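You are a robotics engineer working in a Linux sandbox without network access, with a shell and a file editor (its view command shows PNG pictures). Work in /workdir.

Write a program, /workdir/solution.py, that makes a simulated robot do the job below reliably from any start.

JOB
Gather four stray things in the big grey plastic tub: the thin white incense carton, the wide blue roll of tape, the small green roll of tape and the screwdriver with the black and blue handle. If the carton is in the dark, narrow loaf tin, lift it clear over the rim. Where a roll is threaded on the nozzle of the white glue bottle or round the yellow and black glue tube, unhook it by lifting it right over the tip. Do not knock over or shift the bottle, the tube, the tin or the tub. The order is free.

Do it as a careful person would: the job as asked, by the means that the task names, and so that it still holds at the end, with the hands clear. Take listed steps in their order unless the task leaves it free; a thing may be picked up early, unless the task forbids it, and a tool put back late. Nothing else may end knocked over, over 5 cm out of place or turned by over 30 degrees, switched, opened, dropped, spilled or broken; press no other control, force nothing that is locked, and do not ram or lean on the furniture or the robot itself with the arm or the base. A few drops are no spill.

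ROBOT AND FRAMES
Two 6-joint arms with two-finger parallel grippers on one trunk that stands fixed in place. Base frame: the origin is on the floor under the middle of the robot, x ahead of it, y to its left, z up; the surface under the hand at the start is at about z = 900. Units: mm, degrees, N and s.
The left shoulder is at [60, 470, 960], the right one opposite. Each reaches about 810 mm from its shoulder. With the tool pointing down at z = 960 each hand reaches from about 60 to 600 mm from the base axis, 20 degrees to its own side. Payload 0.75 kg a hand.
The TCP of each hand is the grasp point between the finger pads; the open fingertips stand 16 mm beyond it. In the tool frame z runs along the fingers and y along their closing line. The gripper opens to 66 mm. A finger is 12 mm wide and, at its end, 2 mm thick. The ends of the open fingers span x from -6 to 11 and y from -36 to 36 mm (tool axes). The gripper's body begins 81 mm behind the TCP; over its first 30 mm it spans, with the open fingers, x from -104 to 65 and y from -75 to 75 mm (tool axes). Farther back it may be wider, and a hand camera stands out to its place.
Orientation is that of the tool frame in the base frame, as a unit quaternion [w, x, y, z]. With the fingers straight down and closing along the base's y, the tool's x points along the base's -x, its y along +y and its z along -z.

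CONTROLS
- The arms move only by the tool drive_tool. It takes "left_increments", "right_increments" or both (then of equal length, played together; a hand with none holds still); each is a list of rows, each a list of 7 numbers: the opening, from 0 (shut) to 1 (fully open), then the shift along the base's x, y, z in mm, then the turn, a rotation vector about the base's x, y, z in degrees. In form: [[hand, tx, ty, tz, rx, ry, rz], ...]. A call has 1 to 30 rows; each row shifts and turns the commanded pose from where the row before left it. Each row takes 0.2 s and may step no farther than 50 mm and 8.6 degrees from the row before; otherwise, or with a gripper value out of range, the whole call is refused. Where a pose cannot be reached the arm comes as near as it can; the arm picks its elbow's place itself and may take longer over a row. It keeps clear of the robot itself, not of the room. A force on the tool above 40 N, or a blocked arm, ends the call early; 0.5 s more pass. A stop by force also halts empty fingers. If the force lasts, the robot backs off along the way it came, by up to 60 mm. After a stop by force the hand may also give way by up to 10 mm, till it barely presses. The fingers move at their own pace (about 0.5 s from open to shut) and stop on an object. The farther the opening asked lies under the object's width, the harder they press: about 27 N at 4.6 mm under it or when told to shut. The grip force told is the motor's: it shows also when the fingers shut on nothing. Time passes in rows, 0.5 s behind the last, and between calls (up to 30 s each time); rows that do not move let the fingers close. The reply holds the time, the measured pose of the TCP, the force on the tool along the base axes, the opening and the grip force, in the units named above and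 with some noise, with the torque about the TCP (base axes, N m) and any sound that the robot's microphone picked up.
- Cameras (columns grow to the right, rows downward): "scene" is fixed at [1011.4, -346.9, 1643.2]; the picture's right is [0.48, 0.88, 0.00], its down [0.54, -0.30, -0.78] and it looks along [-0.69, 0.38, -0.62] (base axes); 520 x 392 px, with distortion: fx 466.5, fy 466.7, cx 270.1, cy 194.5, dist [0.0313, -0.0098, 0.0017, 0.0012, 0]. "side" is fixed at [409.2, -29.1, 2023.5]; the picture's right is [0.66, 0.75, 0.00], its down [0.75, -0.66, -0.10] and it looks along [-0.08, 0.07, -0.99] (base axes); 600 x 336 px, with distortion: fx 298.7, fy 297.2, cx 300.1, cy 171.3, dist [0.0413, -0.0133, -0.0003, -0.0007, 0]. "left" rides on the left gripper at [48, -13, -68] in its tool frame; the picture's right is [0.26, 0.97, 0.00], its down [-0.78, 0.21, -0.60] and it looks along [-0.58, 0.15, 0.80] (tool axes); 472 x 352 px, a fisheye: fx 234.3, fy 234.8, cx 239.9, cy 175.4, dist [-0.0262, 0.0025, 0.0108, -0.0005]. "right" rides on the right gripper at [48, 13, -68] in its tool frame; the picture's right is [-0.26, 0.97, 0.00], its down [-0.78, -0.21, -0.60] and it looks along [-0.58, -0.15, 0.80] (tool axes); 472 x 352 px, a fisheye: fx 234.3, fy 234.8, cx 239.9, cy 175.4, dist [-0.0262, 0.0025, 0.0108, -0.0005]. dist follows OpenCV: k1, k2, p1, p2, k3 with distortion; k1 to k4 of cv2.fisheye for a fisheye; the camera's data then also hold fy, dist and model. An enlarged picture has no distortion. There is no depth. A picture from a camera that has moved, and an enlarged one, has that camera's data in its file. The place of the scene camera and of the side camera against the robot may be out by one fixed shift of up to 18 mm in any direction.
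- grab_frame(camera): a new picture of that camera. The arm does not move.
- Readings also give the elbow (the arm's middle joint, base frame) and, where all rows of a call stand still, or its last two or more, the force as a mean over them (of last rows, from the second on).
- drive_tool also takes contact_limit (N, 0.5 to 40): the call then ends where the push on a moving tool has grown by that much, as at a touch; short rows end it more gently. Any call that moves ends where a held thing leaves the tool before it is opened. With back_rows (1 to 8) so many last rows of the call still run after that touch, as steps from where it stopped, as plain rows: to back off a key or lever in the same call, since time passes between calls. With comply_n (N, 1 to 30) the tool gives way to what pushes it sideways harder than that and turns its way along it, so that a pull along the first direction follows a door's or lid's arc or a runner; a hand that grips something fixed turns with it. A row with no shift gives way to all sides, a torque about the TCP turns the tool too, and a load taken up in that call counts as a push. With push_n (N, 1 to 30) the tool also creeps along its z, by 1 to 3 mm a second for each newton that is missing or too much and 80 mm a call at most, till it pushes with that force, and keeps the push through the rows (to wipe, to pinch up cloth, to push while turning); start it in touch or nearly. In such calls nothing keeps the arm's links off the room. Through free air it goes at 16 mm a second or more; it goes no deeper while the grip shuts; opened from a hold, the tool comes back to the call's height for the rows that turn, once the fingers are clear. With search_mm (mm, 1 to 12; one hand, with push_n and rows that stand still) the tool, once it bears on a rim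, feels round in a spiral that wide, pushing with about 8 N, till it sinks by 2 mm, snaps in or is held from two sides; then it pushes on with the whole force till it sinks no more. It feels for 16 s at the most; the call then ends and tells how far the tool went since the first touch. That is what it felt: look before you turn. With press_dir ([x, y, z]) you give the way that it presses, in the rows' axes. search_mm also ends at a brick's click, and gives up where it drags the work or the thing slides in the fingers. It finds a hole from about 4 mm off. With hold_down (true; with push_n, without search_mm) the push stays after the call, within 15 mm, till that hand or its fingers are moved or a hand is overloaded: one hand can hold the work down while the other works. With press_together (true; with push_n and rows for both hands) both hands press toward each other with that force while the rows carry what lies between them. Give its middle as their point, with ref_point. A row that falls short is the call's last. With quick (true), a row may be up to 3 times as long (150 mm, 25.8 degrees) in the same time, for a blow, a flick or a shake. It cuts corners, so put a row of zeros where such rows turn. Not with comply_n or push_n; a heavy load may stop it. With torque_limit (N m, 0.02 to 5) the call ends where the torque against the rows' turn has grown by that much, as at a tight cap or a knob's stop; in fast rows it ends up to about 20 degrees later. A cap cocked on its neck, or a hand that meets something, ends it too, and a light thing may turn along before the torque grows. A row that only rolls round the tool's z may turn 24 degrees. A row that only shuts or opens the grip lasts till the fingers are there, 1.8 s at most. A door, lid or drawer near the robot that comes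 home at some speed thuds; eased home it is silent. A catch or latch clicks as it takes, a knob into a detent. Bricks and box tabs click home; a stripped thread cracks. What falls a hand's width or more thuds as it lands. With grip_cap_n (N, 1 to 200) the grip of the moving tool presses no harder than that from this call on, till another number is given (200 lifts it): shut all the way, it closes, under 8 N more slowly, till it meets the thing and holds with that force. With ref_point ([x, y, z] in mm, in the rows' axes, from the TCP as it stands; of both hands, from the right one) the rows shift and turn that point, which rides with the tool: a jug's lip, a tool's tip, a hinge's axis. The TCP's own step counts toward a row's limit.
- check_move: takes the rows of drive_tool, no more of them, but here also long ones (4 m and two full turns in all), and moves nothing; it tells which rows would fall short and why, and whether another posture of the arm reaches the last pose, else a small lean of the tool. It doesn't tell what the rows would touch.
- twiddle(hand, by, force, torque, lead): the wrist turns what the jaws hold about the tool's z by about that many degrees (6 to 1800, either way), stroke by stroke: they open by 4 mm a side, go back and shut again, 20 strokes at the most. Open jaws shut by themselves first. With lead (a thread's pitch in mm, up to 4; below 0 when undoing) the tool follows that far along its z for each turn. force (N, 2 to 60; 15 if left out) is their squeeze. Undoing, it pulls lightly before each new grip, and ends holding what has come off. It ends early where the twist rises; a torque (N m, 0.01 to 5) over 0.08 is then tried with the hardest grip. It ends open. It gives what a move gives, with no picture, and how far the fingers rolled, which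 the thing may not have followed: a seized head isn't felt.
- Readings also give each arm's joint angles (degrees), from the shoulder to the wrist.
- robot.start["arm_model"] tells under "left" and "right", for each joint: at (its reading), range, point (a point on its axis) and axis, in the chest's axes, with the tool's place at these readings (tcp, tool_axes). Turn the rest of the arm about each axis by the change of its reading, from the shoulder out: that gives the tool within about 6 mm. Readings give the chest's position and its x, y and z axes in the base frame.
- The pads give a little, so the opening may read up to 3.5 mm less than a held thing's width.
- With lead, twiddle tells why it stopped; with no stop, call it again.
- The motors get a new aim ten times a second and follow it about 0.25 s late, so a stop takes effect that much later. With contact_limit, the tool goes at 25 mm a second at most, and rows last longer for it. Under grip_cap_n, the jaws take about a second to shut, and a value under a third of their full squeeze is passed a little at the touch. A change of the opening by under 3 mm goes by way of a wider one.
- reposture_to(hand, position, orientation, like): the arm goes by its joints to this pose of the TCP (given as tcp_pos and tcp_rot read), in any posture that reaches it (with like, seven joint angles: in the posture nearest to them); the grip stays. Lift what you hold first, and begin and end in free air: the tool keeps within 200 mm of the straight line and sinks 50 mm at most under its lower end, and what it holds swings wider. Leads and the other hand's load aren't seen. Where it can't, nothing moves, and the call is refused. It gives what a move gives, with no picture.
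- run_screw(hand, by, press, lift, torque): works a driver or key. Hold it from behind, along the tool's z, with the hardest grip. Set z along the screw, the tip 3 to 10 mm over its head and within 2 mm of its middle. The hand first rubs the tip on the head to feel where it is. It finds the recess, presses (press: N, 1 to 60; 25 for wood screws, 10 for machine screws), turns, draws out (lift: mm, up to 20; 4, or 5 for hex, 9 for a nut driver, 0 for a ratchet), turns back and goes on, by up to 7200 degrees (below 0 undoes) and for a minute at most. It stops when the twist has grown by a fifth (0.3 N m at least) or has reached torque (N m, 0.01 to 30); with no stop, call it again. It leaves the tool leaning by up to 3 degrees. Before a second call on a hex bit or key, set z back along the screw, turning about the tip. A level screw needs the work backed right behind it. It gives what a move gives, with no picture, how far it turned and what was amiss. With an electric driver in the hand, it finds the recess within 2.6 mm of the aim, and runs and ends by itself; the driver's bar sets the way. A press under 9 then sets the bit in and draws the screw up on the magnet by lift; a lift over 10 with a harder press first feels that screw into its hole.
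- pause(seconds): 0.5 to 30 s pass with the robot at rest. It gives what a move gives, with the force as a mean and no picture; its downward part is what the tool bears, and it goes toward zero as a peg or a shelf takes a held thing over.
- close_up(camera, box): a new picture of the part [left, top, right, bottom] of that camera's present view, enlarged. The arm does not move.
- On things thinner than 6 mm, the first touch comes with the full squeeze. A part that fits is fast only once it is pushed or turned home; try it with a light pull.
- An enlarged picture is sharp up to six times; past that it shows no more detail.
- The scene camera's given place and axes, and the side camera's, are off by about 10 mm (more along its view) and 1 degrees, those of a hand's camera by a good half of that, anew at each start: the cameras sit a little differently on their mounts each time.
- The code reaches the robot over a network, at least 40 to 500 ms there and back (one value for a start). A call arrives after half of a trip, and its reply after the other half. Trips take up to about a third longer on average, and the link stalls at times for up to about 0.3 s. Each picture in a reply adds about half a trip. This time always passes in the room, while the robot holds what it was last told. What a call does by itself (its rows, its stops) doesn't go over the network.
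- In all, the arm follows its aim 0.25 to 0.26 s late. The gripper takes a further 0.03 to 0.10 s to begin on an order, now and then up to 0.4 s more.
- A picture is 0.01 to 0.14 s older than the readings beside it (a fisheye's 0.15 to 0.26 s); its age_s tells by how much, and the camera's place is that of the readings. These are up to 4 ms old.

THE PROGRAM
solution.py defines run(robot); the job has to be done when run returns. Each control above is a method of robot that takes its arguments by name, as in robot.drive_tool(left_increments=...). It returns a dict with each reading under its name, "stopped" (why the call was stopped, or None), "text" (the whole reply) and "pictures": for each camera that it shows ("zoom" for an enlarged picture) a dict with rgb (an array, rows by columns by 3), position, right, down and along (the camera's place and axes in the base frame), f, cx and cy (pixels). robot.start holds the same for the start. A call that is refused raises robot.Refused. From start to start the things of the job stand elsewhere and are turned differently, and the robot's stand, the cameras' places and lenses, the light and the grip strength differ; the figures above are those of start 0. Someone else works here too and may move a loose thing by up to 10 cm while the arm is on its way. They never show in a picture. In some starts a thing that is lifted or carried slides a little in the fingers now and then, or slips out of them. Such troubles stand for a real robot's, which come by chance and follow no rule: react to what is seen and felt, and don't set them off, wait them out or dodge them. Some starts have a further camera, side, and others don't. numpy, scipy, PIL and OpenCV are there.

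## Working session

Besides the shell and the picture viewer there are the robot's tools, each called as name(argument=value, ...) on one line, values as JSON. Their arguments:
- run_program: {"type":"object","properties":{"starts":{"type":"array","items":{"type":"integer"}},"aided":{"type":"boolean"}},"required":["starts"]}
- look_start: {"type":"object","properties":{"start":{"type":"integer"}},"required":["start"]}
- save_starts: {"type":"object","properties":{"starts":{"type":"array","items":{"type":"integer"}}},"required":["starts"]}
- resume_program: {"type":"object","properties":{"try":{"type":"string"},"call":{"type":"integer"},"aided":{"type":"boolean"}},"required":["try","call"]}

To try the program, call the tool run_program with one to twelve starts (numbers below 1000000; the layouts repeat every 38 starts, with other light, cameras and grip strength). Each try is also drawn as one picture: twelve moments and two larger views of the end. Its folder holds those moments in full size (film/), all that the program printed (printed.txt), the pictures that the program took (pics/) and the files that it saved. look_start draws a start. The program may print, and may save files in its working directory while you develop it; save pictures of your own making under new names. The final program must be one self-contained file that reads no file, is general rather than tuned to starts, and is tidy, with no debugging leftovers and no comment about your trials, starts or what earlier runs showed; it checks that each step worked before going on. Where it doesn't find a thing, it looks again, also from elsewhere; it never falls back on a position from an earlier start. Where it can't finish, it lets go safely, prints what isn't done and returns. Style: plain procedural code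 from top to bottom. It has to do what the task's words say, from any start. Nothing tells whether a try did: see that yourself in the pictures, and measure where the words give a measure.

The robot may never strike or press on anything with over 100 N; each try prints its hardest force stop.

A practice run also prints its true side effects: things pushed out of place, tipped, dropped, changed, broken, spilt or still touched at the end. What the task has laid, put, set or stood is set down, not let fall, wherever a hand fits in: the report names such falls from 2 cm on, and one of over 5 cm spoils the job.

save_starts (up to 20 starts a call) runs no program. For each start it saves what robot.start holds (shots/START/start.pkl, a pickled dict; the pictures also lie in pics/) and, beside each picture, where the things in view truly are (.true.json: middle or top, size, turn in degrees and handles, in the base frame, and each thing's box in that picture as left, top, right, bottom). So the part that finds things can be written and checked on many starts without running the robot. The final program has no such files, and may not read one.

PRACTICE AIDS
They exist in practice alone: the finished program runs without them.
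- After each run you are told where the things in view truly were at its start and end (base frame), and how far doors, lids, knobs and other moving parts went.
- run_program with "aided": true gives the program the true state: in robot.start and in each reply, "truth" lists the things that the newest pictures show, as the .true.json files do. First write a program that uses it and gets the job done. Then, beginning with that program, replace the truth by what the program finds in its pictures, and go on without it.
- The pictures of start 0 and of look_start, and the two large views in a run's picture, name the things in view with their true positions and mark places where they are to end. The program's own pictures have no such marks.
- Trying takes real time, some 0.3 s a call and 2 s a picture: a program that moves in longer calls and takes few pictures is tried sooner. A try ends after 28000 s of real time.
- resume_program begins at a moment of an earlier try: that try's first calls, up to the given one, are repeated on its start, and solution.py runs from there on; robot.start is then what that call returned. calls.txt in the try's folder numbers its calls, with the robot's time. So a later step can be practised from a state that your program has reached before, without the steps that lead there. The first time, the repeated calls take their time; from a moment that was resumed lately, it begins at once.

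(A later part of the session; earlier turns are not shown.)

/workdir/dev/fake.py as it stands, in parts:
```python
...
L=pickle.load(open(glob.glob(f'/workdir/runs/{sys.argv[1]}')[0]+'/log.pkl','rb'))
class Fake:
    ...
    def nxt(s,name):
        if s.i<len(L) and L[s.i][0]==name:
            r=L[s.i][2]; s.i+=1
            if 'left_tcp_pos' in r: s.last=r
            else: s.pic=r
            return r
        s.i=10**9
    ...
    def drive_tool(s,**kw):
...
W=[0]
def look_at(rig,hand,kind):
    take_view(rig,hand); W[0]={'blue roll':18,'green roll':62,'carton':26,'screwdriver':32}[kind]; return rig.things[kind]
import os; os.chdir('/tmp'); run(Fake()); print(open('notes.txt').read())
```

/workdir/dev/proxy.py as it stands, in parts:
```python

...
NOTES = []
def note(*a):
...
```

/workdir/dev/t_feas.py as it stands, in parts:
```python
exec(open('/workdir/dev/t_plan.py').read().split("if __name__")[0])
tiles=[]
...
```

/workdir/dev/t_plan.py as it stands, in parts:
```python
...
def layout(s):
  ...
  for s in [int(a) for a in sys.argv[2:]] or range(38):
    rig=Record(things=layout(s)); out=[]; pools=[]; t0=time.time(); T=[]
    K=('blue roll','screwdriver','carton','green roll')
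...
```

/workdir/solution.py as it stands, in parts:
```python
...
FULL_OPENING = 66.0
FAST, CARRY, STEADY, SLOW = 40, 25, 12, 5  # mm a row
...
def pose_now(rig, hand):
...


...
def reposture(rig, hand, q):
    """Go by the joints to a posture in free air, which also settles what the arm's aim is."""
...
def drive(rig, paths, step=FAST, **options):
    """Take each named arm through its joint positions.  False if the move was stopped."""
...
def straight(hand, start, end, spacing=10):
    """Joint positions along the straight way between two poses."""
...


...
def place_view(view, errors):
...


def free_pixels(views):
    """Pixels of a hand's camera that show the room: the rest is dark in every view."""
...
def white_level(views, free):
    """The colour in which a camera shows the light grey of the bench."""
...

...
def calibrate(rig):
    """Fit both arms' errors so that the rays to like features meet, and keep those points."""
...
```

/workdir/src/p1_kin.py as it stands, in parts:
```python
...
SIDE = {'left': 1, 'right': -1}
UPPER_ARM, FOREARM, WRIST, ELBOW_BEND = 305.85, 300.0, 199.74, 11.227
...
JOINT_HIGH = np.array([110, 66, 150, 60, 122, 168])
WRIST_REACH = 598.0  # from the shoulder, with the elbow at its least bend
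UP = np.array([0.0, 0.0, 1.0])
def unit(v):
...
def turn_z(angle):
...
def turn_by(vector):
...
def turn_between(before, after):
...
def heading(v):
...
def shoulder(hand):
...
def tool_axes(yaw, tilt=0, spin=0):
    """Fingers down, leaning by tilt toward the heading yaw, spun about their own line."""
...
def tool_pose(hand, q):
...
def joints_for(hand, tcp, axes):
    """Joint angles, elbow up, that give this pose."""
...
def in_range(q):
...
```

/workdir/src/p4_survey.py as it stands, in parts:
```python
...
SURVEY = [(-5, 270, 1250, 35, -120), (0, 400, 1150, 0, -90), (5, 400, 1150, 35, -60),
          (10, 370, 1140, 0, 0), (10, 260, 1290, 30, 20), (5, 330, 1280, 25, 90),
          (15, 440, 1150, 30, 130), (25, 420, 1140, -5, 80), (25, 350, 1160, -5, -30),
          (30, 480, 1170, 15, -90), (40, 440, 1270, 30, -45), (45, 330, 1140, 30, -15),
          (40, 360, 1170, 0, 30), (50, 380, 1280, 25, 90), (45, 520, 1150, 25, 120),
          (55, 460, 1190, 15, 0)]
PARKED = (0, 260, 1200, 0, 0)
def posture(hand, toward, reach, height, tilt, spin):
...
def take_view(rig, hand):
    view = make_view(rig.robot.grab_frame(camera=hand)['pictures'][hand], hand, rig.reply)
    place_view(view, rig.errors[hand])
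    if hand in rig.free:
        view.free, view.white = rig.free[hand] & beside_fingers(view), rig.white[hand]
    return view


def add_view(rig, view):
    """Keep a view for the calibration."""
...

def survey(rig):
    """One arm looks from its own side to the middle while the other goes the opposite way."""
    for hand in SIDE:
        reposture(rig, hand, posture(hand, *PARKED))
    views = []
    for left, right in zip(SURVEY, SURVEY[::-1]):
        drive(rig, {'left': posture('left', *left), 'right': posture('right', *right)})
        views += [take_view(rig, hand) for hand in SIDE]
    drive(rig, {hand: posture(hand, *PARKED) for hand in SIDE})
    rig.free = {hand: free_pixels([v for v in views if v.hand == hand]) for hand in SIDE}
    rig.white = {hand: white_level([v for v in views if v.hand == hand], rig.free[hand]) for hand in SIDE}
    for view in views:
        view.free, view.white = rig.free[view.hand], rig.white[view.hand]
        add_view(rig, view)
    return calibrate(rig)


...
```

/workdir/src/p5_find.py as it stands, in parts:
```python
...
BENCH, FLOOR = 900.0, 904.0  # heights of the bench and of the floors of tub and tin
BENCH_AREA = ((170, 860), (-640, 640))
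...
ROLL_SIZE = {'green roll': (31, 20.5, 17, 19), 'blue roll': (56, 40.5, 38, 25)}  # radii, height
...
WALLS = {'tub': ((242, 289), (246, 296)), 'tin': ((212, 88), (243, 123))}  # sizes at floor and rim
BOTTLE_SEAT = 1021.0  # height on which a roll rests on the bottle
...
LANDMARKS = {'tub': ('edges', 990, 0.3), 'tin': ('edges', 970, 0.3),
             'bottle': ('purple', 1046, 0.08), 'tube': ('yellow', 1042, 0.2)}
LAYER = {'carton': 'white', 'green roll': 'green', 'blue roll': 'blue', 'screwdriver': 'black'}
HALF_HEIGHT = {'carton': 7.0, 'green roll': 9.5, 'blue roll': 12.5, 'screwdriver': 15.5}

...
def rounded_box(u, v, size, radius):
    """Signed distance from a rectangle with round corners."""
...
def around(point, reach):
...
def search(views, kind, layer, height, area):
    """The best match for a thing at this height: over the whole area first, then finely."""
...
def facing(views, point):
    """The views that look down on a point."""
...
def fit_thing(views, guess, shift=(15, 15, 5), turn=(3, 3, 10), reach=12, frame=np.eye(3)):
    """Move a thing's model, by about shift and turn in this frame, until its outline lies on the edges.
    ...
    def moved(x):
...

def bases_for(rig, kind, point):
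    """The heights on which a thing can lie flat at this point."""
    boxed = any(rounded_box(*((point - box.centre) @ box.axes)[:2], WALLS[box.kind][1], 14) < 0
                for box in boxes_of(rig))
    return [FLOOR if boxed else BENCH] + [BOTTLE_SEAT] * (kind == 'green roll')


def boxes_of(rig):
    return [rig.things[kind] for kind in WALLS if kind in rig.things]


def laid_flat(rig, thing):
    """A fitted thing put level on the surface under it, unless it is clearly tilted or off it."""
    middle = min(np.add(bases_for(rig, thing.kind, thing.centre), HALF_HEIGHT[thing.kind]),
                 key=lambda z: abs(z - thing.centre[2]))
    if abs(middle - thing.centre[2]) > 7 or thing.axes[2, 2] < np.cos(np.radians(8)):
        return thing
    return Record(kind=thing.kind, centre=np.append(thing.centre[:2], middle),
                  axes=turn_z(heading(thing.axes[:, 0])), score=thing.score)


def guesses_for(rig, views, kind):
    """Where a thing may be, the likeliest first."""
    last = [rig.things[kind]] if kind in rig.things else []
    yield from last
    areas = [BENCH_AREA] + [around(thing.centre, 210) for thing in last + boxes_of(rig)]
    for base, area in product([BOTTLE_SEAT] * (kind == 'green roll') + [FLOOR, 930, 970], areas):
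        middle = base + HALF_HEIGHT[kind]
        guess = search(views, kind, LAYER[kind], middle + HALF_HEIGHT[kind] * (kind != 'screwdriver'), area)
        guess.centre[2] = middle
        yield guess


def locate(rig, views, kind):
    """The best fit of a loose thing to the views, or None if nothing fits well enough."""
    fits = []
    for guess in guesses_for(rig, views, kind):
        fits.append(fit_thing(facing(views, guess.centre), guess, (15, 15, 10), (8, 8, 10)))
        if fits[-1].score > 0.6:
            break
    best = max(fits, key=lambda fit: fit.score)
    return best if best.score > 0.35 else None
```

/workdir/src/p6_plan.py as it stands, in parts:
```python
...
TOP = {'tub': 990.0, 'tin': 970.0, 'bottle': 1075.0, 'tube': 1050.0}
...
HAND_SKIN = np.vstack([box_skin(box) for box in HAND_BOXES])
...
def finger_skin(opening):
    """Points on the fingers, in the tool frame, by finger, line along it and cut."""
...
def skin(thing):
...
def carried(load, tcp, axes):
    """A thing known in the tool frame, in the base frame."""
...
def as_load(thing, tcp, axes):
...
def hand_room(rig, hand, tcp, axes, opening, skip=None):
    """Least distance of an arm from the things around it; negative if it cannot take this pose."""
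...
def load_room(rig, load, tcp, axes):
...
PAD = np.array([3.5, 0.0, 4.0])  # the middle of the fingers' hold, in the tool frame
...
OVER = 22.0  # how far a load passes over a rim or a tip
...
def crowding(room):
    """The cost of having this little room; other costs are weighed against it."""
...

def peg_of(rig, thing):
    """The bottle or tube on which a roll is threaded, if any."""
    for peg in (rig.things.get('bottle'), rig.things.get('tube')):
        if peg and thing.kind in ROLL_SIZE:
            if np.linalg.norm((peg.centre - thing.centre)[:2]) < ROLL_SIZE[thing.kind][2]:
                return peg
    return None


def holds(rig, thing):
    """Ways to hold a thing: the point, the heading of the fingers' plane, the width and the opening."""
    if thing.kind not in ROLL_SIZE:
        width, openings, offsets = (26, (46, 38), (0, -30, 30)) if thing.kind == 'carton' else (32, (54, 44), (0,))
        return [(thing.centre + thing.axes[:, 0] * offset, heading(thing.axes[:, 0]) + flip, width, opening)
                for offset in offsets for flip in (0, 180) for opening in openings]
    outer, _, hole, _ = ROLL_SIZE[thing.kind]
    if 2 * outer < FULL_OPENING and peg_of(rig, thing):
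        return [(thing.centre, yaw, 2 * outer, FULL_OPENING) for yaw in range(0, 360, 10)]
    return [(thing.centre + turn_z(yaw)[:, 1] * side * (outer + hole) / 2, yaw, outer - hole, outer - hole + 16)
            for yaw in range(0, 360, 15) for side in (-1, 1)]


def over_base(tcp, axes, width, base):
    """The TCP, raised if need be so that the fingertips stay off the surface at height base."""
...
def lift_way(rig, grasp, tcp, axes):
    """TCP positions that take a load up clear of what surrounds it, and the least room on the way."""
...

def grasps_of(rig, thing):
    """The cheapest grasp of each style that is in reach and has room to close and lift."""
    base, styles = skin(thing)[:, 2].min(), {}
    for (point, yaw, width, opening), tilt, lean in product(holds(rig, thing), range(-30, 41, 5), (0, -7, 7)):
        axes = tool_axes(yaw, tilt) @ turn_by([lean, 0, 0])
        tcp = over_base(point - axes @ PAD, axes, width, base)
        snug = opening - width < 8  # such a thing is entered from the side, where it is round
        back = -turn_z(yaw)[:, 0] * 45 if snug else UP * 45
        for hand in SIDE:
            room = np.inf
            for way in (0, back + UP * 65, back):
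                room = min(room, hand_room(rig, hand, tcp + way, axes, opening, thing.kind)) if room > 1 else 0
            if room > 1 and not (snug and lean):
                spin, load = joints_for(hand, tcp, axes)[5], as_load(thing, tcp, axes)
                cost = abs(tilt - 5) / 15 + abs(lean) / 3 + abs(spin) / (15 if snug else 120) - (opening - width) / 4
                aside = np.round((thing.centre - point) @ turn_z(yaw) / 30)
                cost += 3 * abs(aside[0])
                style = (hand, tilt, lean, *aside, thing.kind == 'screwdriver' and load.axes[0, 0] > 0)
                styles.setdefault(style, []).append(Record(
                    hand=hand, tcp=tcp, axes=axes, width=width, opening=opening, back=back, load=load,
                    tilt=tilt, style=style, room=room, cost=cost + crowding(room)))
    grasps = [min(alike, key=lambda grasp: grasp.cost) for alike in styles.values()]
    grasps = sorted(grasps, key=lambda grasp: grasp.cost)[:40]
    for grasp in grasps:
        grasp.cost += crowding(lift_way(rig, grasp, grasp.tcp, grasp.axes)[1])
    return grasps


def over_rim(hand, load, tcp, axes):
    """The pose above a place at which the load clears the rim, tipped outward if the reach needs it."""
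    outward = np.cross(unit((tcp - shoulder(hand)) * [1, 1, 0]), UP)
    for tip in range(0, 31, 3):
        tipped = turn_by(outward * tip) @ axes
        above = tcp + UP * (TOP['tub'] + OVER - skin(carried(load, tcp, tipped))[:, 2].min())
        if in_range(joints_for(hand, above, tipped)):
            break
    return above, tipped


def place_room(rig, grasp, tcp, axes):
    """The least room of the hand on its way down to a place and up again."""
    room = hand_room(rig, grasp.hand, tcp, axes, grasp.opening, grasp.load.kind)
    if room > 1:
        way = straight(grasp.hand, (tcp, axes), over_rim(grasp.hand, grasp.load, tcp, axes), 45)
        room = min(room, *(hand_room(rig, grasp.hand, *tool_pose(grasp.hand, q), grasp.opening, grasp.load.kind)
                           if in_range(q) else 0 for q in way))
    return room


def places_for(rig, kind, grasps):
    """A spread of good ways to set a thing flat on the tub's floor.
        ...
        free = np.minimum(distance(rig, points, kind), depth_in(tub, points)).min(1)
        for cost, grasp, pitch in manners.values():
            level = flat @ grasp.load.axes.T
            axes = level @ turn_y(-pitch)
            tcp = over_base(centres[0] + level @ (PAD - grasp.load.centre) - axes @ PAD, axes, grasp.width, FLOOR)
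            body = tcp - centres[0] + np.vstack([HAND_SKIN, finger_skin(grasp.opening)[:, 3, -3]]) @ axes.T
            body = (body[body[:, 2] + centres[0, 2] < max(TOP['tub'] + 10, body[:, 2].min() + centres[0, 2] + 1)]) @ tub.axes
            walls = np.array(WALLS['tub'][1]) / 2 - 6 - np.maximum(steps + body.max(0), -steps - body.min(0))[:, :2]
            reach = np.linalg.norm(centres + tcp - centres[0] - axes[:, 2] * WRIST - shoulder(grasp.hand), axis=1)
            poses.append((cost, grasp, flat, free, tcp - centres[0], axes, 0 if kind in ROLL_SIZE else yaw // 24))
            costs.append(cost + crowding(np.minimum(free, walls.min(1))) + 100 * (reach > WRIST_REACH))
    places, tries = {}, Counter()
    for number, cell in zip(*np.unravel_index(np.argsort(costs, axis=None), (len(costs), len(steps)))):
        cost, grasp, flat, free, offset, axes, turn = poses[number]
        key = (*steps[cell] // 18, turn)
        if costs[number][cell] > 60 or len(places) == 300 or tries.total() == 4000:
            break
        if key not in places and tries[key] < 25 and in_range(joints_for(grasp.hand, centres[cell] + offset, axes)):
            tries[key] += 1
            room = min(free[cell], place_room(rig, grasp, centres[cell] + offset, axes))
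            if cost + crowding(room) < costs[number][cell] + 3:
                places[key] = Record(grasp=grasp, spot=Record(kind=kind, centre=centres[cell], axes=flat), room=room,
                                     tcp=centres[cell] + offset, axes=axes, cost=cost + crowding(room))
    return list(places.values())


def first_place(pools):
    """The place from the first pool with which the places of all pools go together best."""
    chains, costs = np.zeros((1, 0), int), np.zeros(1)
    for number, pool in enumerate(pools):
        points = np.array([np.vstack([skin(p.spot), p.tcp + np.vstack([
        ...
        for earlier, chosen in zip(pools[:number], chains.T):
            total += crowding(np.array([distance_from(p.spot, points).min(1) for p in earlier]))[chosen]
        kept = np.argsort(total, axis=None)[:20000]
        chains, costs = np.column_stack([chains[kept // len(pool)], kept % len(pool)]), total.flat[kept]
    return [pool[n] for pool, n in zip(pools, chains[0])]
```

```bash
cd /workdir && python - <<'E'
p='src/p5_find.py'; s=open(p).read()
s=s[:s.index("def bases_for")]
s+='''def boxes_of(rig):
    return [rig.things[kind] for kind in WALLS if kind in rig.things]


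def laid_flat(rig, thing):
    """A fitted thing put level on the surface under it, unless it is clearly tilted or off it."""
    boxed = any(rounded_box(*((thing.centre - box.centre) @ box.axes)[:2], WALLS[box.kind][1], 14) < 0
                for box in boxes_of(rig))
    seated = thing.kind == 'green roll' and thing.centre[2] > BOTTLE_SEAT - 10
    middle = (BOTTLE_SEAT if seated else FLOOR if boxed else BENCH) + HALF_HEIGHT[thing.kind]
    if abs(middle - thing.centre[2]) > 10 or thing.axes[2, 2] < np.cos(np.radians(9)):
        return thing
    return Record(kind=thing.kind, centre=np.append(thing.centre[:2], middle),
                  axes=turn_z(heading(thing.axes[:, 0])), score=thing.score)


def guesses_for(rig, views, kind):
    """Where a thing may be, the likeliest first."""
    last = [rig.things[kind]] if kind in rig.things else []
    yield from last
    areas = [BENCH_AREA] + [around(thing.centre, 210) for thing in last + boxes_of(rig)]
    for base, area in product([BOTTLE_SEAT] * (kind == 'green roll') + [FLOOR, 930, 970], areas):
        middle = base + HALF_HEIGHT[kind]
        guess = search(views, kind, LAYER[kind], middle + HALF_HEIGHT[kind] * (kind != 'screwdriver'), area)
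        guess.centre[2] = middle
        yield guess


def locate(rig, views, kind):
    """The best fit of a loose thing to the views, or None if nothing fits well enough."""
    fits = []
    for guess in guesses_for(rig, views, kind):
        near = facing(views, guess.centre)
        fits.append(fit_thing(near, guess, (15, 15, 8), (1, 1, 10)))
        if kind == 'screwdriver':  # its handle looks much the same end for end
            turned = Record(kind=kind, centre=guess.centre + 18 * guess.axes[:, 0], axes=guess.axes @ turn_z(180))
            fits.append(fit_thing(near, turned, (15, 15, 8), (1, 1, 10)))
        if max(fit.score for fit in fits) > SURE_SCORE[kind]:
            return max(fits, key=lambda fit: fit.score)
        for _ in range(2):
            fits.append(fit_thing(near, fits[-1], (15, 15, 15), (20 if kind in ROLL_SIZE else 1, 20, 10), 18, fits[-1].axes))
    best = max(fits, key=lambda fit: fit.score)
    return best if best.score > SURE_SCORE[kind] / 2 else None
'''
s=s.replace("HALF_HEIGHT = {","SURE_SCORE = {'carton': 0.6, 'green roll': 0.6, 'blue roll': 0.55, 'screwdriver': 0.8}\nHALF_HEIGHT = {")
open(p,'w').write(s)

p='src/p6_plan.py'; s=open(p).read()
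s=s.replace('''def peg_of(rig, thing):''','''def stretch(hand, tcp, axes):
    """How far a pose lies beyond the easy reach; there, the joints' friction reads as a large force."""
    return np.maximum(np.linalg.norm(tcp - axes[:, 2] * WRIST - shoulder(hand), axis=-1) - EASY_REACH, 0)


def peg_of(rig, thing):''')
s=s.replace('''    return [(thing.centre + turn_z(yaw)[:, 1] * side * (outer + hole) / 2, yaw, outer - hole, outer - hole + 16)
''','''    # Closing draws the roll after the fingers: that should be off its peg's side rather than against it.
    middle = thing.centre + 0.15 * (peg.centre - thing.centre) * [1, 1, 0] if peg else thing.centre
    return [(middle + turn_z(yaw)[:, 1] * side * (outer + hole) / 2, yaw, outer - hole, outer - hole + 16)
''')
s=s.replace('''    outer, _, hole, _ = ROLL_SIZE[thing.kind]
    if 2 * outer < FULL_OPENING and peg_of(rig, thing):''','''    (outer, _, hole, _), peg = ROLL_SIZE[thing.kind], peg_of(rig, thing)
    if 2 * outer < FULL_OPENING and peg:''')
a=s.index("def grasps_of"); b=s.index("def place_room")
s=s[:a]+'''def grasps_of(rig, thing):
    """The cheapest grasp of each style that is in reach and has room to close and lift."""
    base, styles = skin(thing)[:, 2].min(), {}
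    for (point, yaw, width, opening), tilt, lean in product(holds(rig, thing), range(-30, 41, 5), (0, -7, 7)):
        axes = turn_by(turn_z(yaw)[:, 0] * lean) @ tool_axes(yaw, tilt)
        tcp = over_base(point - axes @ PAD, axes, width, base)
        snug = opening - width < 8  # such a thing is entered from the side, where it is round
        near = -turn_z(yaw)[:, 0] * 45 if snug else UP * 45
        hover = near + UP * 25 - axes[:, 2] * 50
        for hand in SIDE:
            room = np.inf
            for offset in (0, hover, near):
                room = min(room, hand_room(rig, hand, tcp + offset, axes, opening, thing.kind)) if room > 1 else 0
            if room > 1 and not (snug and lean):
                spin, load = joints_for(hand, tcp, axes)[5], as_load(thing, tcp, axes)
                aside = np.round((thing.centre - point) @ turn_z(yaw) / 30)
                style = (hand, tilt, lean, *aside, thing.kind == 'screwdriver' and load.axes[0, 0] > 0)
                cost = (abs(tilt - 10) / 15 + abs(lean) / 3 + abs(spin) / (15 if snug else 120) + 3 * abs(aside[0])
                        - (opening - width) / 4 + crowding(room) + 2 * rig.tried[thing.kind, style])
                styles.setdefault(style, []).append(Record(
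                    hand=hand, tcp=tcp, axes=axes, width=width, opening=opening, near=near, hover=hover,
                    load=load, tilt=tilt, style=style, room=room, cost=cost))
    grasps = [min(alike, key=lambda grasp: grasp.cost) for alike in styles.values()]
    grasps = sorted(grasps, key=lambda grasp: grasp.cost)[:40]
    for grasp in grasps:
        way, room = lift_way(rig, grasp, grasp.tcp, grasp.axes)
        grasp.cost += crowding(room) + stretch(grasp.hand, way, grasp.axes).max() / 5
    return grasps


def over_rim(hand, load, tcp, axes):
    """The pose above a place at which the load clears the rim, tipped outward if the reach needs it."""
    outward, best = np.cross(unit((tcp - shoulder(hand)) * [1, 1, 0]), UP), None
    for tip in range(0, 31, 3):
        tipped = turn_by(outward * tip) @ axes
        above = tcp + UP * (TOP['tub'] + OVER - skin(carried(load, tcp, tipped))[:, 2].min())
        if in_range(joints_for(hand, above, tipped)):
            best = above, tipped
            if stretch(hand, *best) < 5:
                break
    return best or (above, tipped)


'''+s[b:]
s=s.replace('''            reach = np.linalg.norm(centres + tcp - centres[0] - axes[:, 2] * WRIST - shoulder(grasp.hand), axis=1)
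''','''            beyond = stretch(grasp.hand, centres + tcp - centres[0], axes)
''')
s=s.replace('''            costs.append(cost + crowding(np.minimum(free, walls.min(1))) + 100 * (reach > WRIST_REACH))''','''            costs.append(cost + crowding(np.minimum(free, walls.min(1))) + beyond / 5 + 100 * (beyond > 23))''')
s=s.replace('''            if cost + crowding(room) < costs[number][cell] + 3:''','''            cost += stretch(grasp.hand, centres[cell] + offset, axes) / 5
            if cost + crowding(room) < costs[number][cell] + 3:''')
s=s.replace("    return [pool[n] for pool, n in zip(pools, chains[0])]","    return pools[0][chains[0, 0]] if not ALL else [pool[n] for pool, n in zip(pools, chains[0])]").replace("def first_place(pools):","def first_place(pools, ALL=False):")
open(p,'w').write(s)

p='src/p1_kin.py'; s=open(p).read()
s=s.replace("WRIST_REACH = 598.0  # from the shoulder, with the elbow at its least bend","EASY_REACH = 575.0  # of the wrist from the shoulder; the elbow's least bend allows 23 more")
open(p,'w').write(s)

p='src/p4_survey.py'; s=open(p).read()
a=s.index("def survey(rig)")
s=s[:a]+'''def look_over(rig, hands=tuple(SIDE)):
    """Pictures of the whole bench, from other sides than the time before.

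    One arm looks from its own side to the middle while the other goes the opposite way.
    """
    flip, views = (1, 1, 1, 1, (-1) ** rig.surveys), []
    rig.surveys += 1
    for hand in hands:
        reposture(rig, hand, posture(hand, *PARKED))
    for pair in zip(SURVEY, SURVEY[::-1]):
        goals = {hand: posture(hand, *np.multiply(entry, flip)) for hand, entry in zip(SIDE, pair) if hand in hands}
        drive(rig, goals)
        views += [take_view(rig, hand) for hand in hands]
    drive(rig, {hand: posture(hand, *PARKED) for hand in hands})
    return views


def learn_cameras(rig, views):
    """Calibrate both arms and cameras with these views added; whether there was enough to go by."""
    for hand in SIDE:
        own = [view for view in views if view.hand == hand]
        rig.free[hand] = free_pixels(own)
        rig.white[hand] = white_level(own, rig.free[hand])
    for view in views:
        view.free, view.white = rig.free[view.hand], rig.white[view.hand]
        add_view(rig, view)
    return len(rig.matches) > 10 and min(calibrate(rig).values()) > 150


def new_rig(robot):
    """All that is known of the robot and the bench."""
    return Record(robot=robot, reply=robot.start, aim={}, way_out=[],
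                  opening={hand: FULL_OPENING for hand in SIDE},
                  lag={hand: np.zeros((2, 6)) for hand in SIDE},
                  errors={hand: np.zeros(13) for hand in SIDE},
                  views=[], matches=[], free={}, white={}, surveys=0,
                  things={}, lost=set(), tried=Counter(), failures=Counter())
'''
s=s.replace('''    place_view(view, rig.errors[hand])
    if hand in rig.free:''','''    place_view(view, rig.errors[hand])
    view.boxes = boxes_of(rig)
    if hand in rig.free:''')
open(p,'w').write(s)
s=open('dev/t_plan.py').read().replace("Record(things=layout(s))","Record(things=layout(s),tried=Counter())").replace("first_place(pools)","first_place(pools,True)")
open('dev/t_plan.py','w').write(s)
E
cat > src/p7_job.py <<'E'
# ---------------------------------------------------------------- keeping track of the bench

ORDER = ('blue roll', 'screwdriver', 'carton', 'green roll')


def find_things(rig, views, held=None):
    """Find everything but a held thing in these views; what is not there goes into rig.lost."""
    rig.lost = set()
    for kind, (layer, height, least) in LANDMARKS.items():
        found = search(views, kind, layer, height, BENCH_AREA)
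        if found.score > least:
            rig.things[kind] = found
        elif kind not in rig.things:
            rig.lost.add(kind)
    for view in views:
        view.boxes = boxes_of(rig)
    fits = {kind: locate(rig, views, kind) for kind in ORDER if kind != held}
    rig.lost |= {kind for kind, fit in fits.items() if not fit}
    fits = [fit for fit in fits.values() if fit]
    for fit in fits:
        flat = laid_flat(rig, fit)
        if flat is not fit:
            flat = laid_flat(rig, fit_thing(facing(views, flat.centre), flat, (5, 5, 0.1), (0.1, 0.1, 3), 6))
        rig.things[fit.kind] = flat
    roll, bottle = rig.things.get('green roll'), rig.things.get('bottle')
    if roll and bottle and np.linalg.norm(roll.centre - bottle.centre) < 35:
        bottle.centre[:2] = roll.centre[:2]
    note('found', {k: '%.2f' % t.score for k, t in rig.things.items()}, rig.lost, [f.centre for f in fits])
    return fits


def level_arms(rig, fits):
    """Take up the arms' sag: things that lie flat must come out at the height of their surface."""
    rises = [fit.centre[2] - laid_flat(rig, fit).centre[2] for fit in fits
             if fit.kind != 'carton' and laid_flat(rig, fit) is not fit]
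    for errors in rig.errors.values():
        errors[12] += np.median(rises) if rises else 0
    for view in rig.views:
        place_view(view, rig.errors[view.hand])


def first_look(rig):
    """Calibrate and find everything, looking again as long as something is missing."""
    for _ in range(3):
        if learn_cameras(rig, look_over(rig)):
            level_arms(rig, find_things(rig, rig.views))
            find_things(rig, rig.views)
            if not rig.lost:
                break
    return all(kind in rig.things for kind in LANDMARKS)


def in_tub(rig, kind):
    if kind in rig.lost:
        return False
    thing, tub = rig.things[kind], rig.things['tub']
    u, v, _ = ((skin(thing) - tub.centre) @ tub.axes).T
    return rounded_box(u, v, WALLS['tub'][1], 14).max() < 8 and thing.centre[2] < TOP['tub'] - 20


def fits_well(rig, fit):
    """Whether a fit to one picture counts; after each failure with that thing, less is asked."""
    return fit.score > 0.6 * SURE_SCORE[fit.kind] * 0.8 ** rig.failures[fit.kind]


def seen_within(rig, hand, kind, slack):
    """Look at a thing from where the hand is and note its place; False unless it is about where expected."""
    before = rig.things[kind]
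    fit = fit_thing([take_view(rig, hand)], before, (8, 8, 0.3), (0.1, 0.1, 5), 10)
    note('look', kind, fit.centre - before.centre, 'score %.2f' % fit.score)
    if not fits_well(rig, fit) or np.linalg.norm(fit.centre - before.centre) > slack + 3 * rig.failures[kind]:
        return False
    rig.things[kind] = fit
    return True


def load_seen(rig, grasp):
    """How the load sits in the tool frame by the hand's own camera, or None if that is not clear."""
    view = take_view(rig, grasp.hand)
    fit = fit_thing([view], carried(grasp.load, view.tcp, view.tool), (5, 1.5, 5), (3, 12, 2), 10, view.tool)
    load = as_load(fit, view.tcp, view.tool)
    note('in hand', fit.kind, load.centre - grasp.load.centre, turn_between(grasp.load.axes, load.axes), 'score %.2f' % fit.score, view.opening)
    return load if fits_well(rig, fit) else None


def has_slid(rig, grasp):
    """Whether the load is seen to sit otherwise than it did; if so, the grasp is brought up to date."""
    before, load = grasp.load, load_seen(rig, grasp)
    if load and (np.linalg.norm(load.centre - before.centre) > 5
                 or np.linalg.norm(turn_between(before.axes, load.axes)) > 10):
        grasp.load = load
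    return grasp.load is not before


# ---------------------------------------------------------------- the hand's moves

def set_grip(rig, hand, opening):
    rig.opening[hand] = opening
    rig.reply = rig.robot.drive_tool(**{hand + '_increments': [[opening / FULL_OPENING, 0, 0, 0, 0, 0, 0]] * 2})
    return rig.reply[hand + '_gripper_width']


def holding(rig, grasp):
    return rig.reply[grasp.hand + '_gripper_width'] > grasp.width - 13 and 'left the tool' not in str(rig.reply['stopped'])


def follow(rig, hand, path, step):
    """Drive through free air.  At full stretch, friction alone can trip the force stop: then go on."""
    for _ in range(4):
        if drive(rig, {hand: path}, step):
            return True
        pose = pose_now(rig, hand)
        if 'force' not in rig.reply['stopped'] or not stretch(hand, *pose):
            break
        path = path[np.abs(path - joints_for(hand, *pose)).max(1).argmin():]
    return False


def travel(rig, hand, tcp, axes, load=None):
    """Go to a pose by the joints, with the arm raised on the way as far as is needed to keep clear."""
    def room(q):
        pose = tool_pose(hand, q)
        return min(hand_room(rig, hand, *pose, FULL_OPENING, load and load.kind),
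                   load_room(rig, load, *pose) if load else 60)

    start, goal = joints_for(hand, *pose_now(rig, hand)), joints_for(hand, tcp, axes)
    share = np.linspace(0, 1, 25)
    needed = np.minimum(30, np.minimum(room(start) + 60 * share, room(goal) + 60 * share[::-1])) - 3
    arch = np.outer(np.minimum(1, 8 * share * (1 - share)), (0, -1, 0, 0, 0, 0))
    paths = (np.linspace(start, goal, 25) + rise * arch for rise in range(0, 25, 2))
    path = min(paths, key=lambda path: max(0, max(needed - [room(q) for q in path])))
    note('travel', hand, np.abs(path[12, 1] - (start[1] + goal[1]) / 2).round(), (needed - [room(q) for q in path]).max().round())
    return follow(rig, hand, path[3::3], CARRY if load else FAST)


def move(rig, hand, tcp, axes, step=STEADY):
    return follow(rig, hand, straight(hand, pose_now(rig, hand), (tcp, axes), step * 0.95), step)


def reach(rig, hand, tcp, axes, within, tries=1):
    """Move to a pose slowly; whether the tool has come that near to it."""
    for _ in range(tries):
        if not move(rig, hand, tcp, axes, SLOW):
            return False
        if np.linalg.norm(pose_now(rig, hand)[0] - tcp) < within:
            return True
    return False


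def lower(rig, hand, tcp, axes):
    """Go down to a pose by stages, and no farther once the tool is held up.  Returns the height left."""
    way = straight(hand, pose_now(rig, hand), (tcp, axes), 7)
    for end in range(len(way) % 3 or 3, len(way) + 1, 3):
        if not follow(rig, hand, way[max(end - 3, 0):end], STEADY if end < len(way) - 3 else SLOW):
            break
        note('  lowered', pose_now(rig, hand)[0] - tool_pose(hand, way[end - 1])[0])
        if pose_now(rig, hand)[0][2] > tool_pose(hand, way[end - 1])[0][2] + 9:
            break
    return pose_now(rig, hand)[0][2] - tcp[2]


def back_out(rig, hand):
    """Retrace the poses that lead out into free air."""
    while rig.way_out:
        move(rig, hand, *rig.way_out.pop())


def park(rig, hand, load=None):
    back_out(rig, hand)
    travel(rig, hand, *tool_pose(hand, posture(hand, *PARKED)), load)


# ---------------------------------------------------------------- the job

def grasp_pose(grasp, thing):
    """The tool's pose for a grasp, now that the thing is known to lie like this."""
    axes = grasp.axes if thing.kind in ROLL_SIZE else thing.axes @ grasp.load.axes.T
    return thing.centre - axes @ grasp.load.centre, axes


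def pick(rig, grasp):
    """Take hold of a thing and lift it clear.  Returns what went wrong, if anything did."""
    hand, kind = grasp.hand, grasp.load.kind
    rig.opening[hand] = grasp.opening
    tcp, axes = grasp.tcp, grasp.axes
    for go, offset in ((travel, grasp.hover), (move, grasp.near)):
        if not go(rig, hand, tcp + offset, axes):
            return 'the arm was stopped on its way'
        rig.way_out.append((tcp + offset, axes))
        if not seen_within(rig, hand, kind, 7):
            return 'it is not where it was'
        tcp, axes = grasp_pose(grasp, rig.things[kind])
    reach(rig, hand, tcp + 0.5 * grasp.near, axes, 0.8, 4)
    if rig.reply['stopped'] or not reach(rig, hand, tcp, axes, 6):
        return 'the fingers did not get round it'
    note('at grasp', pose_now(rig, hand)[0] - tcp)
    load = abs(set_grip(rig, hand, 0) - grasp.width) < 6 and load_seen(rig, grasp)
    if not load:
        return 'it is not in the fingers as meant'
    way, _ = lift_way(rig, grasp, tcp, axes)
    rig.way_out = [(way[-1], axes)]
    if not follow(rig, hand, np.array([joints_for(hand, point, axes) for point in way]), SLOW) and holding(rig, grasp):
        rig.way_out = [(tcp + grasp.hover, axes), (tcp + grasp.near, axes)]
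        lower(rig, hand, tcp, axes)
        return 'the lift was stopped'
    return None if holding(rig, grasp) else 'it slipped out of the fingers'


def choose_place(rig, kind, grasps, later):
    """Where to set a thing so that the later ones fit in too; on top of others if the floor is full."""
    bare = Record(things={name: rig.things[name] for name in LANDMARKS})
    pool = places_for(rig, kind, grasps) or places_for(bare, kind, grasps)
    return first_place([pool] + [other for other in later if other]) if pool else None


def put(rig, place, later):
    """Set the held thing down in the tub and look that it lies there.  Returns what went wrong, if anything."""
    grasp, kind = place.grasp, place.spot.kind
    hand, blocked, replan = grasp.hand, 0, has_slid(rig, grasp)
    for chances in range(5, -1, -1):
        if replan:
            place = choose_place(rig, kind, [grasp], later) or place
            note('replan', kind, place.spot.centre, place.room)
        above, rig.way_out = over_rim(hand, grasp.load, place.tcp, place.axes), []
        arrived = travel(rig, hand, *above, grasp.load)
        if not holding(rig, grasp):
            return 'it slipped out of the fingers'
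        replan = has_slid(rig, grasp)
        if chances and (replan or not arrived):
            continue
        rig.way_out = [above if arrived else pose_now(rig, hand)]
        if not arrived:
            tcp, axes = rig.way_out[0]
            lower(rig, hand, tcp - UP * (skin(carried(grasp.load, tcp, axes))[:, 2].min() - BENCH), axes)
            return 'the arm was stopped on its way'
        height = lower(rig, hand, place.tcp - UP * 2, place.axes)
        note('at place', pose_now(rig, hand)[0] - place.tcp)
        if not holding(rig, grasp):
            return 'it slipped out of the fingers'
        if height < (45 if blocked else 11) or not chances:
            break
        park(rig, hand, grasp.load)
        find_things(rig, look_over(rig, [other for other in SIDE if other != hand]), kind)
        blocked, replan = blocked + 1, True
    set_grip(rig, hand, grasp.opening)
    rig.things[kind] = place.spot
    back_out(rig, hand)
    if in_range(joints_for(hand, above[0] - above[1][:, 2] * 50, above[1])):
        move(rig, hand, above[0] - above[1][:, 2] * 50, above[1])
    return None if seen_within(rig, hand, kind, 15) else 'it is not seen where it was set down'


def gather(rig, kinds):
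    """Bring the first of these things into the tub.  Returns what went wrong, if anything did."""
    later = [places_for(rig, kind, grasps_of(rig, rig.things[kind])) for kind in kinds[1:]]
    place = choose_place(rig, kinds[0], grasps_of(rig, rig.things[kinds[0]]), later)
    if not place:
        return 'there is no room to take it'
    grasp = place.grasp
    note('plan', kinds[0], grasp.style, place.spot.centre, place.room)
    rig.tried[kinds[0], grasp.style] += 1
    reposture(rig, grasp.hand, posture(grasp.hand, *PARKED))
    trouble = pick(rig, grasp) or put(rig, place, later)
    if rig.opening[grasp.hand] == 0:
        set_grip(rig, grasp.hand, grasp.opening)
    back_out(rig, grasp.hand)
    rig.opening[grasp.hand] = FULL_OPENING
    park(rig, grasp.hand)
    return trouble


def run(robot):
    rig = new_rig(robot)
    if not first_look(rig):
        print('Not done: the tub, the tin, the bottle and the tube were not all found; nothing was moved.')
        return
    while True:
        stray = [kind for kind in ORDER if not in_tub(rig, kind)]
        kinds = [kind for kind in stray if rig.failures[kind] < TRIES]
        if not kinds:
            break
        kinds.sort(key=lambda kind: (kind in rig.lost, rig.failures[kind] // 3))
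        if kinds[0] in rig.lost:
            trouble = 'it is nowhere to be seen'
        else:
            trouble = gather(rig, [kind for kind in kinds if kind not in rig.lost])
        print(f'{kinds[0]}: {trouble or "set down in the tub"}'); note('RESULT', kinds[0], trouble)
        rig.failures[kinds[0]] += bool(trouble)
        if trouble or len(kinds) == 1:
            find_things(rig, look_over(rig))
    print('Not done: not in the tub: ' + ', '.join(stray) if stray else 'All four things are in the tub.')
E
sed -i "s/^ORDER = .*/&\nTRIES = 5  # for each thing/" src/p7_job.py
cat src/p*.py dev/proxy.py > solution.py
cat > /tmp/x.py <<'E'
exec(open('/workdir/dev/base.py').read())
for h in SIDE:
    for flip in (1,-1):
        Q=np.array([posture(h,*np.multiply(e,(1,1,1,1,flip))) for e in SURVEY]); print(h,flip,[in_range(q) for q in Q].count(False),Q.min(0),Q.max(0))
        P=[posture(h,*PARKED)]+list(Q if h=='left' else Q[::-1])+[posture(h,*PARKED)]
        pts=np.array([(lambda t,a:t+np.vstack([HAND_SKIN,finger_skin(66).reshape(-1,3)])@a.T)(*tool_pose(h,q)) for a,b in zip(P,P[1:]) for q in np.linspace(a,b,8)])
        far=pts[pts[...,0]>640]; print('  lowest',pts[...,2].min().round(),'max x',pts[...,0].max().round(),'lowest far',far[far[:,1]>250][:,2].min().round() if (far[:,1]>250).any() else None)
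E
python /tmp/x.py
```

```text
left 1 0 [  -5.    -29.57   36.89   -0.     64.2  -120.  ] [ 55.    21.73 103.1    0.   118.53 130.  ]
  lowest 1116.0 max x 546.0 lowest far None
left -1 0 [  -5.    -29.57   36.89   -0.     64.2  -130.  ] [ 55.    21.73 103.1    0.   118.53 120.  ]
  lowest 1116.0 max x 539.0 lowest far None
right 1 0 [  -5.    -29.57   36.89   -0.     64.2  -120.  ] [ 55.    21.73 103.1    0.   118.53 130.  ]
  lowest 1116.0 max x 546.0 lowest far None
right -1 0 [  -5.    -29.57   36.89   -0.     64.2  -130.  ] [ 55.    21.73 103.1    0.   118.53 120.  ]
  lowest 1116.0 max x 539.0 lowest far None
```

```bash
cd /workdir && export OMP_NUM_THREADS=1 OPENBLAS_NUM_THREADS=1; (python dev/t_plan.py view/p1.png 0 2 5 7 9 11 12 > /tmp/a.txt & python dev/t_plan.py view/p2.png 13 16 17 18 22 25 37 > /tmp/b.txt; wait); cat /tmp/a.txt /tmp/b.txt
```

```text
 0 bl r y  54 t 40> 40 l 7 o34 r13/13/14 n 70 | sc l y  18 t 30> 30 l 0 o54 r39/18/16 n300 | ca l y   3 t 20> 25 l 0 o38 r 8/18/13 n300 | gr r y  20 t 25> 25 l 0 o66 r10/18/11 n129 16s 
 2 bl r y  54 t 40> 40 l 7 o34 r13/13/14 n 70 | sc l y-162 t 10> 10 l 0 o54 r60/18/15 n300 | ca l y   5 t  5>  5 l 0 o38 r12/18/10 n300 | gr r y  30 t 10> 10 l 0 o66 r10/18/16 n128 15s 
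 5 bl r y  25 t 35> 35 l 7 o34 r 8/ 9/12 n 70 | sc l y  17 t 10> 10 l 7 o54 r56/18/ 9 n300 | ca l y  -0 t 15> 15 l 0 o38 r12/18/13 n300 | gr r y  20 t 10> 10 l 0 o66 r10/18/15 n126 12s 
 7 bl r y  69 t 40> 40 l 7 o34 r14/15/12 n 70 | sc l y-165 t-20> -5 l-7 o54 r46/18/11 n300 | ca l y  -0 t 15> 15 l 0 o38 r12/18/12 n300 | gr r y  30 t 30> 30 l 0 o66 r10/18/10 n115 15s 
 9 bl r y  54 t 40> 40 l 7 o34 r13/13/ 8 n 70 | sc l y  18 t 40> 40 l 0 o54 r23/18/ 3 n166 | ca l y  -0 t 15> 25 l 0 o38 r12/18/ 3 n214 | gr r y  20 t 20> 20 l 0 o66 r10/18/14 n125 13s 
11 bl r y  39 t 40> 40 l 7 o34 r11/10/ 5 n 70 | sc l y  18 t 40> 50 l 0 o54 r23/18/10 n 51 | ca l y -10 t 20> 40 l 0 o38 r 9/18/ 3 n 65 | gr r y  10 t 35> 35 l 0 o66 r10/18/11 n130 12s 
12 bl r y  54 t 40> 40 l 7 o34 r13/13/ 5 n 70 | sc l y  24 t 40> 45 l-7 o54 r20/18/ 7 n 51 | ca l y  -0 t 20> 40 l 0 o38 r 9/18/ 5 n 54 | gr r y  10 t 35> 35 l 0 o66 r10/18/14 n130 10s 
13 bl r y  39 t 40> 40 l 7 o34 r11/10/17 n 70 | sc l y  12 t 40> 45 l 7 o54 r20/18/13 n123 | ca l y  -0 t 15> 20 l 0 o38 r12/18/10 n184 | gr r y  10 t 40> 40 l 0 o66 r10/18/ 8 n129 12s 
16 bl r y  25 t 35> 35 l 7 o34 r 8/ 9/23 n 70 | sc l y  18 t 25> 25 l 0 o54 r45/18/12 n300 | ca l y  -0 t 15> 20 l 0 o38 r12/18/11 n300 | gr r y  10 t 35> 35 l 0 o66 r10/18/12 n129 13s 
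17 bl r y  54 t 40> 40 l 7 o34 r13/12/14 n 70 | sc l y  18 t 25> 25 l 0 o54 r45/18/10 n300 | ca l y  -0 t  5>  5 l 0 o38 r13/18/10 n300 | gr r y  20 t 10> 10 l 0 o66 r10/18/15 n129 15s 
18 bl r y  69 t 40> 40 l 7 o34 r14/15/ 8 n 70 | sc l y-165 t-20> -5 l-7 o54 r45/18/11 n300 | ca l y   3 t 15> 15 l 0 o38 r11/18/13 n300 | gr r y  20 t 30> 30 l 0 o66 r10/18/ 9 n114 14s 
22 bl r y  39 t 40> 40 l 7 o34 r11/10/14 n 70 | sc l y  18 t 30> 30 l 0 o54 r39/18/16 n300 | ca l y  -0 t 15> 20 l 0 o38 r12/18/ 9 n300 | gr r y  10 t 30> 30 l 0 o66 r10/18/12 n129 13s 
25 bl r y  90 t 40> 40 l 0 o34 r 9/12/15 n 70 | sc l y  18 t 40> 40 l 0 o54 r23/18/10 n166 | ca l y   6 t  0> -5 l-7 o38 r 7/18/ 8 n300 | gr r y  20 t 30> 30 l 0 o66 r10/18/ 4 n125 14s 
37 bl r y  39 t 40> 40 l 7 o34 r11/10/10 n 70 | sc l y  18 t 40> 40 l 0 o54 r23/18/13 n166 | ca l y-178 t -5> -5 l 7 o38 r 6/18/ 8 n261 | gr r y  20 t 30> 30 l 0 o66 r10/18/ 8 n128 12s 
```

View /workdir/view/p1.png

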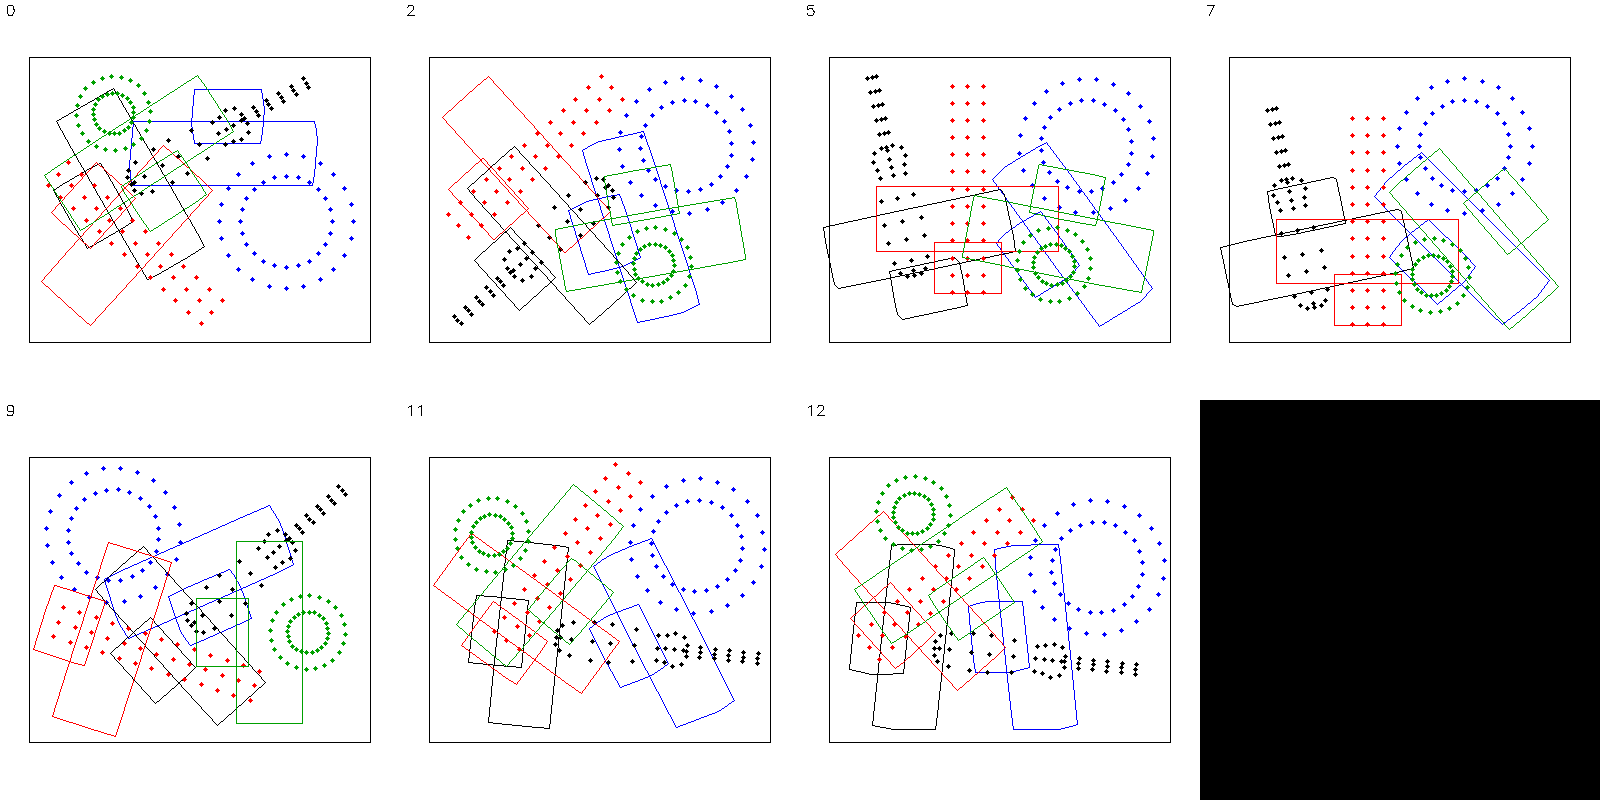

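```bash
cd /workdir && sed -i 's|grasp.axes).max() / 5|grasp.axes).max() / 8|; s|beyond / 5|beyond / 8|; s|offset, axes) / 5|offset, axes) / 8|; s|total += crowding(np.array|total += 0.6 * crowding(np.array|' src/p6_plan.py && cat src/p*.py dev/proxy.py > solution.py && python - <<'E'
s=open('dev/fake.py').read()
a=s.index("def look_at"); b=s.index("import os; os.chdir")
s=s[:a]+'''_seen,_load,_find=seen_within,load_seen,find_things
def seen_within(rig,hand,kind,slack):
    _seen(rig,hand,kind,slack); W[0]={'blue roll':18,'green roll':62,'carton':26,'screwdriver':32}[kind]; return True
N=[0]
def load_seen(rig,grasp):
    _load(rig,grasp); N[0]+=1
    if N[0]==3: return Record(kind=grasp.load.kind,centre=grasp.load.centre+[6,0,0],axes=grasp.load.axes)
    return grasp.load
def find_things(rig,views,held=None):
    if rig.surveys==1: return _find(rig,views,held)
'''+s[b:].replace("print(open('notes.txt').read())","os.system('grep -vE \"lowered|look|in hand\" notes.txt | cut -c1-200')")
s=s.replace("if s.i<len(L) and L[s.i][0]==name:","if s.i<52 and L[s.i][0]==name:")
open('dev/fake.py','w').write(s)
E
time python dev/fake.py 010_start9
```

```text
 52  54.0 found {'tub': '0.72', 'tin': '0.65', 'bottle': '0.31', 'tube': '0.67', 'blue roll': '0.79', 'screwdriver': '0.89', 'carton': '0.79', 'green roll': '0.76'} set() [array([ 438.1, -305. ,  912.
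 52  54.0 found {'tub': '0.77', 'tin': '0.67', 'bottle': '0.30', 'tube': '0.68', 'blue roll': '0.81', 'screwdriver': '0.97', 'carton': '0.77', 'green roll': '0.80'} set() [array([ 438.1, -305. ,  913.
 52  54.0 plan blue roll ('right', 40, 0, np.float64(-0.0), np.float64(1.0), np.float64(0.0), False) [ 434.5 -113.   916.5] 13.428303480232046
 53  54.0 travel right 18.0 -1.0
 60  65.6 at grasp [-0.1  0.3  0. ]
 65  77.6 travel right 2.0 -5.0
 67  81.6 replan blue roll [ 434.5 -113.   916.5] 17.0
 67  81.6 travel right 0.0 -14.0
 76  95.0 at place [ 0.3 -0.4 -1.9]
 80 101.0 travel right 0.0 -33.0
 81 106.6 RESULT blue roll None
 81 106.6 plan screwdriver ('left', 40, 7, np.float64(0.0), np.float64(0.0), np.float64(0.0), np.False_) [533.5 -41.  919.5] 12.059385160402483
 82 106.6 travel left 0.0 -33.0
 91 120.0 at grasp [0.2 0.5 0.2]
 96 128.6 travel left 2.0 -17.0
104 143.8 at place [ 0.5  0.5 -1.9]
108 149.8 travel left 0.0 -33.0
109 153.8 RESULT screwdriver None
109 153.8 plan carton ('left', 15, 0, np.float64(0.0), np.float64(0.0), np.float64(0.0), False) [470.5 -14.  911. ] 10.25639816949717
110 153.8 travel left 0.0 -32.0
116 163.6 at grasp [ 0.   0.1 -0.1]
120 171.2 travel left 2.0 -15.0
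129 186.2 at place [ 0.2  0.2 -1.9]
133 192.6 travel left 0.0 -33.0
134 196.6 RESULT carton None
134 196.6 plan green roll ('right', 35, 0, np.float64(0.0), np.float64(0.0), np.float64(0.0), False) [506.5  49.  913.5] 10.818773221035656
135 196.6 travel right 0.0 -23.0
141 204.8 at grasp [0.1 0.1 0.2]
145 211.0 travel right 2.0 -2.0
153 224.6 at place [ 0.5 -0.5 -1.9]
157 230.6 travel right 0.0 -25.0
158 234.6 RESULT green roll None
blue roll: set down in the tub
screwdriver: set down in the tub
carton: set down in the tub
green roll: set down in the tub
All four things are in the tub.
real 55 s, sim 331 s, 209 calls
real	0m55.387s
user	0m58.296s
sys	0m1.284s
```

```bash
cd /workdir && cp solution.py dev/sol_011.py
```

```text
(no output)
```

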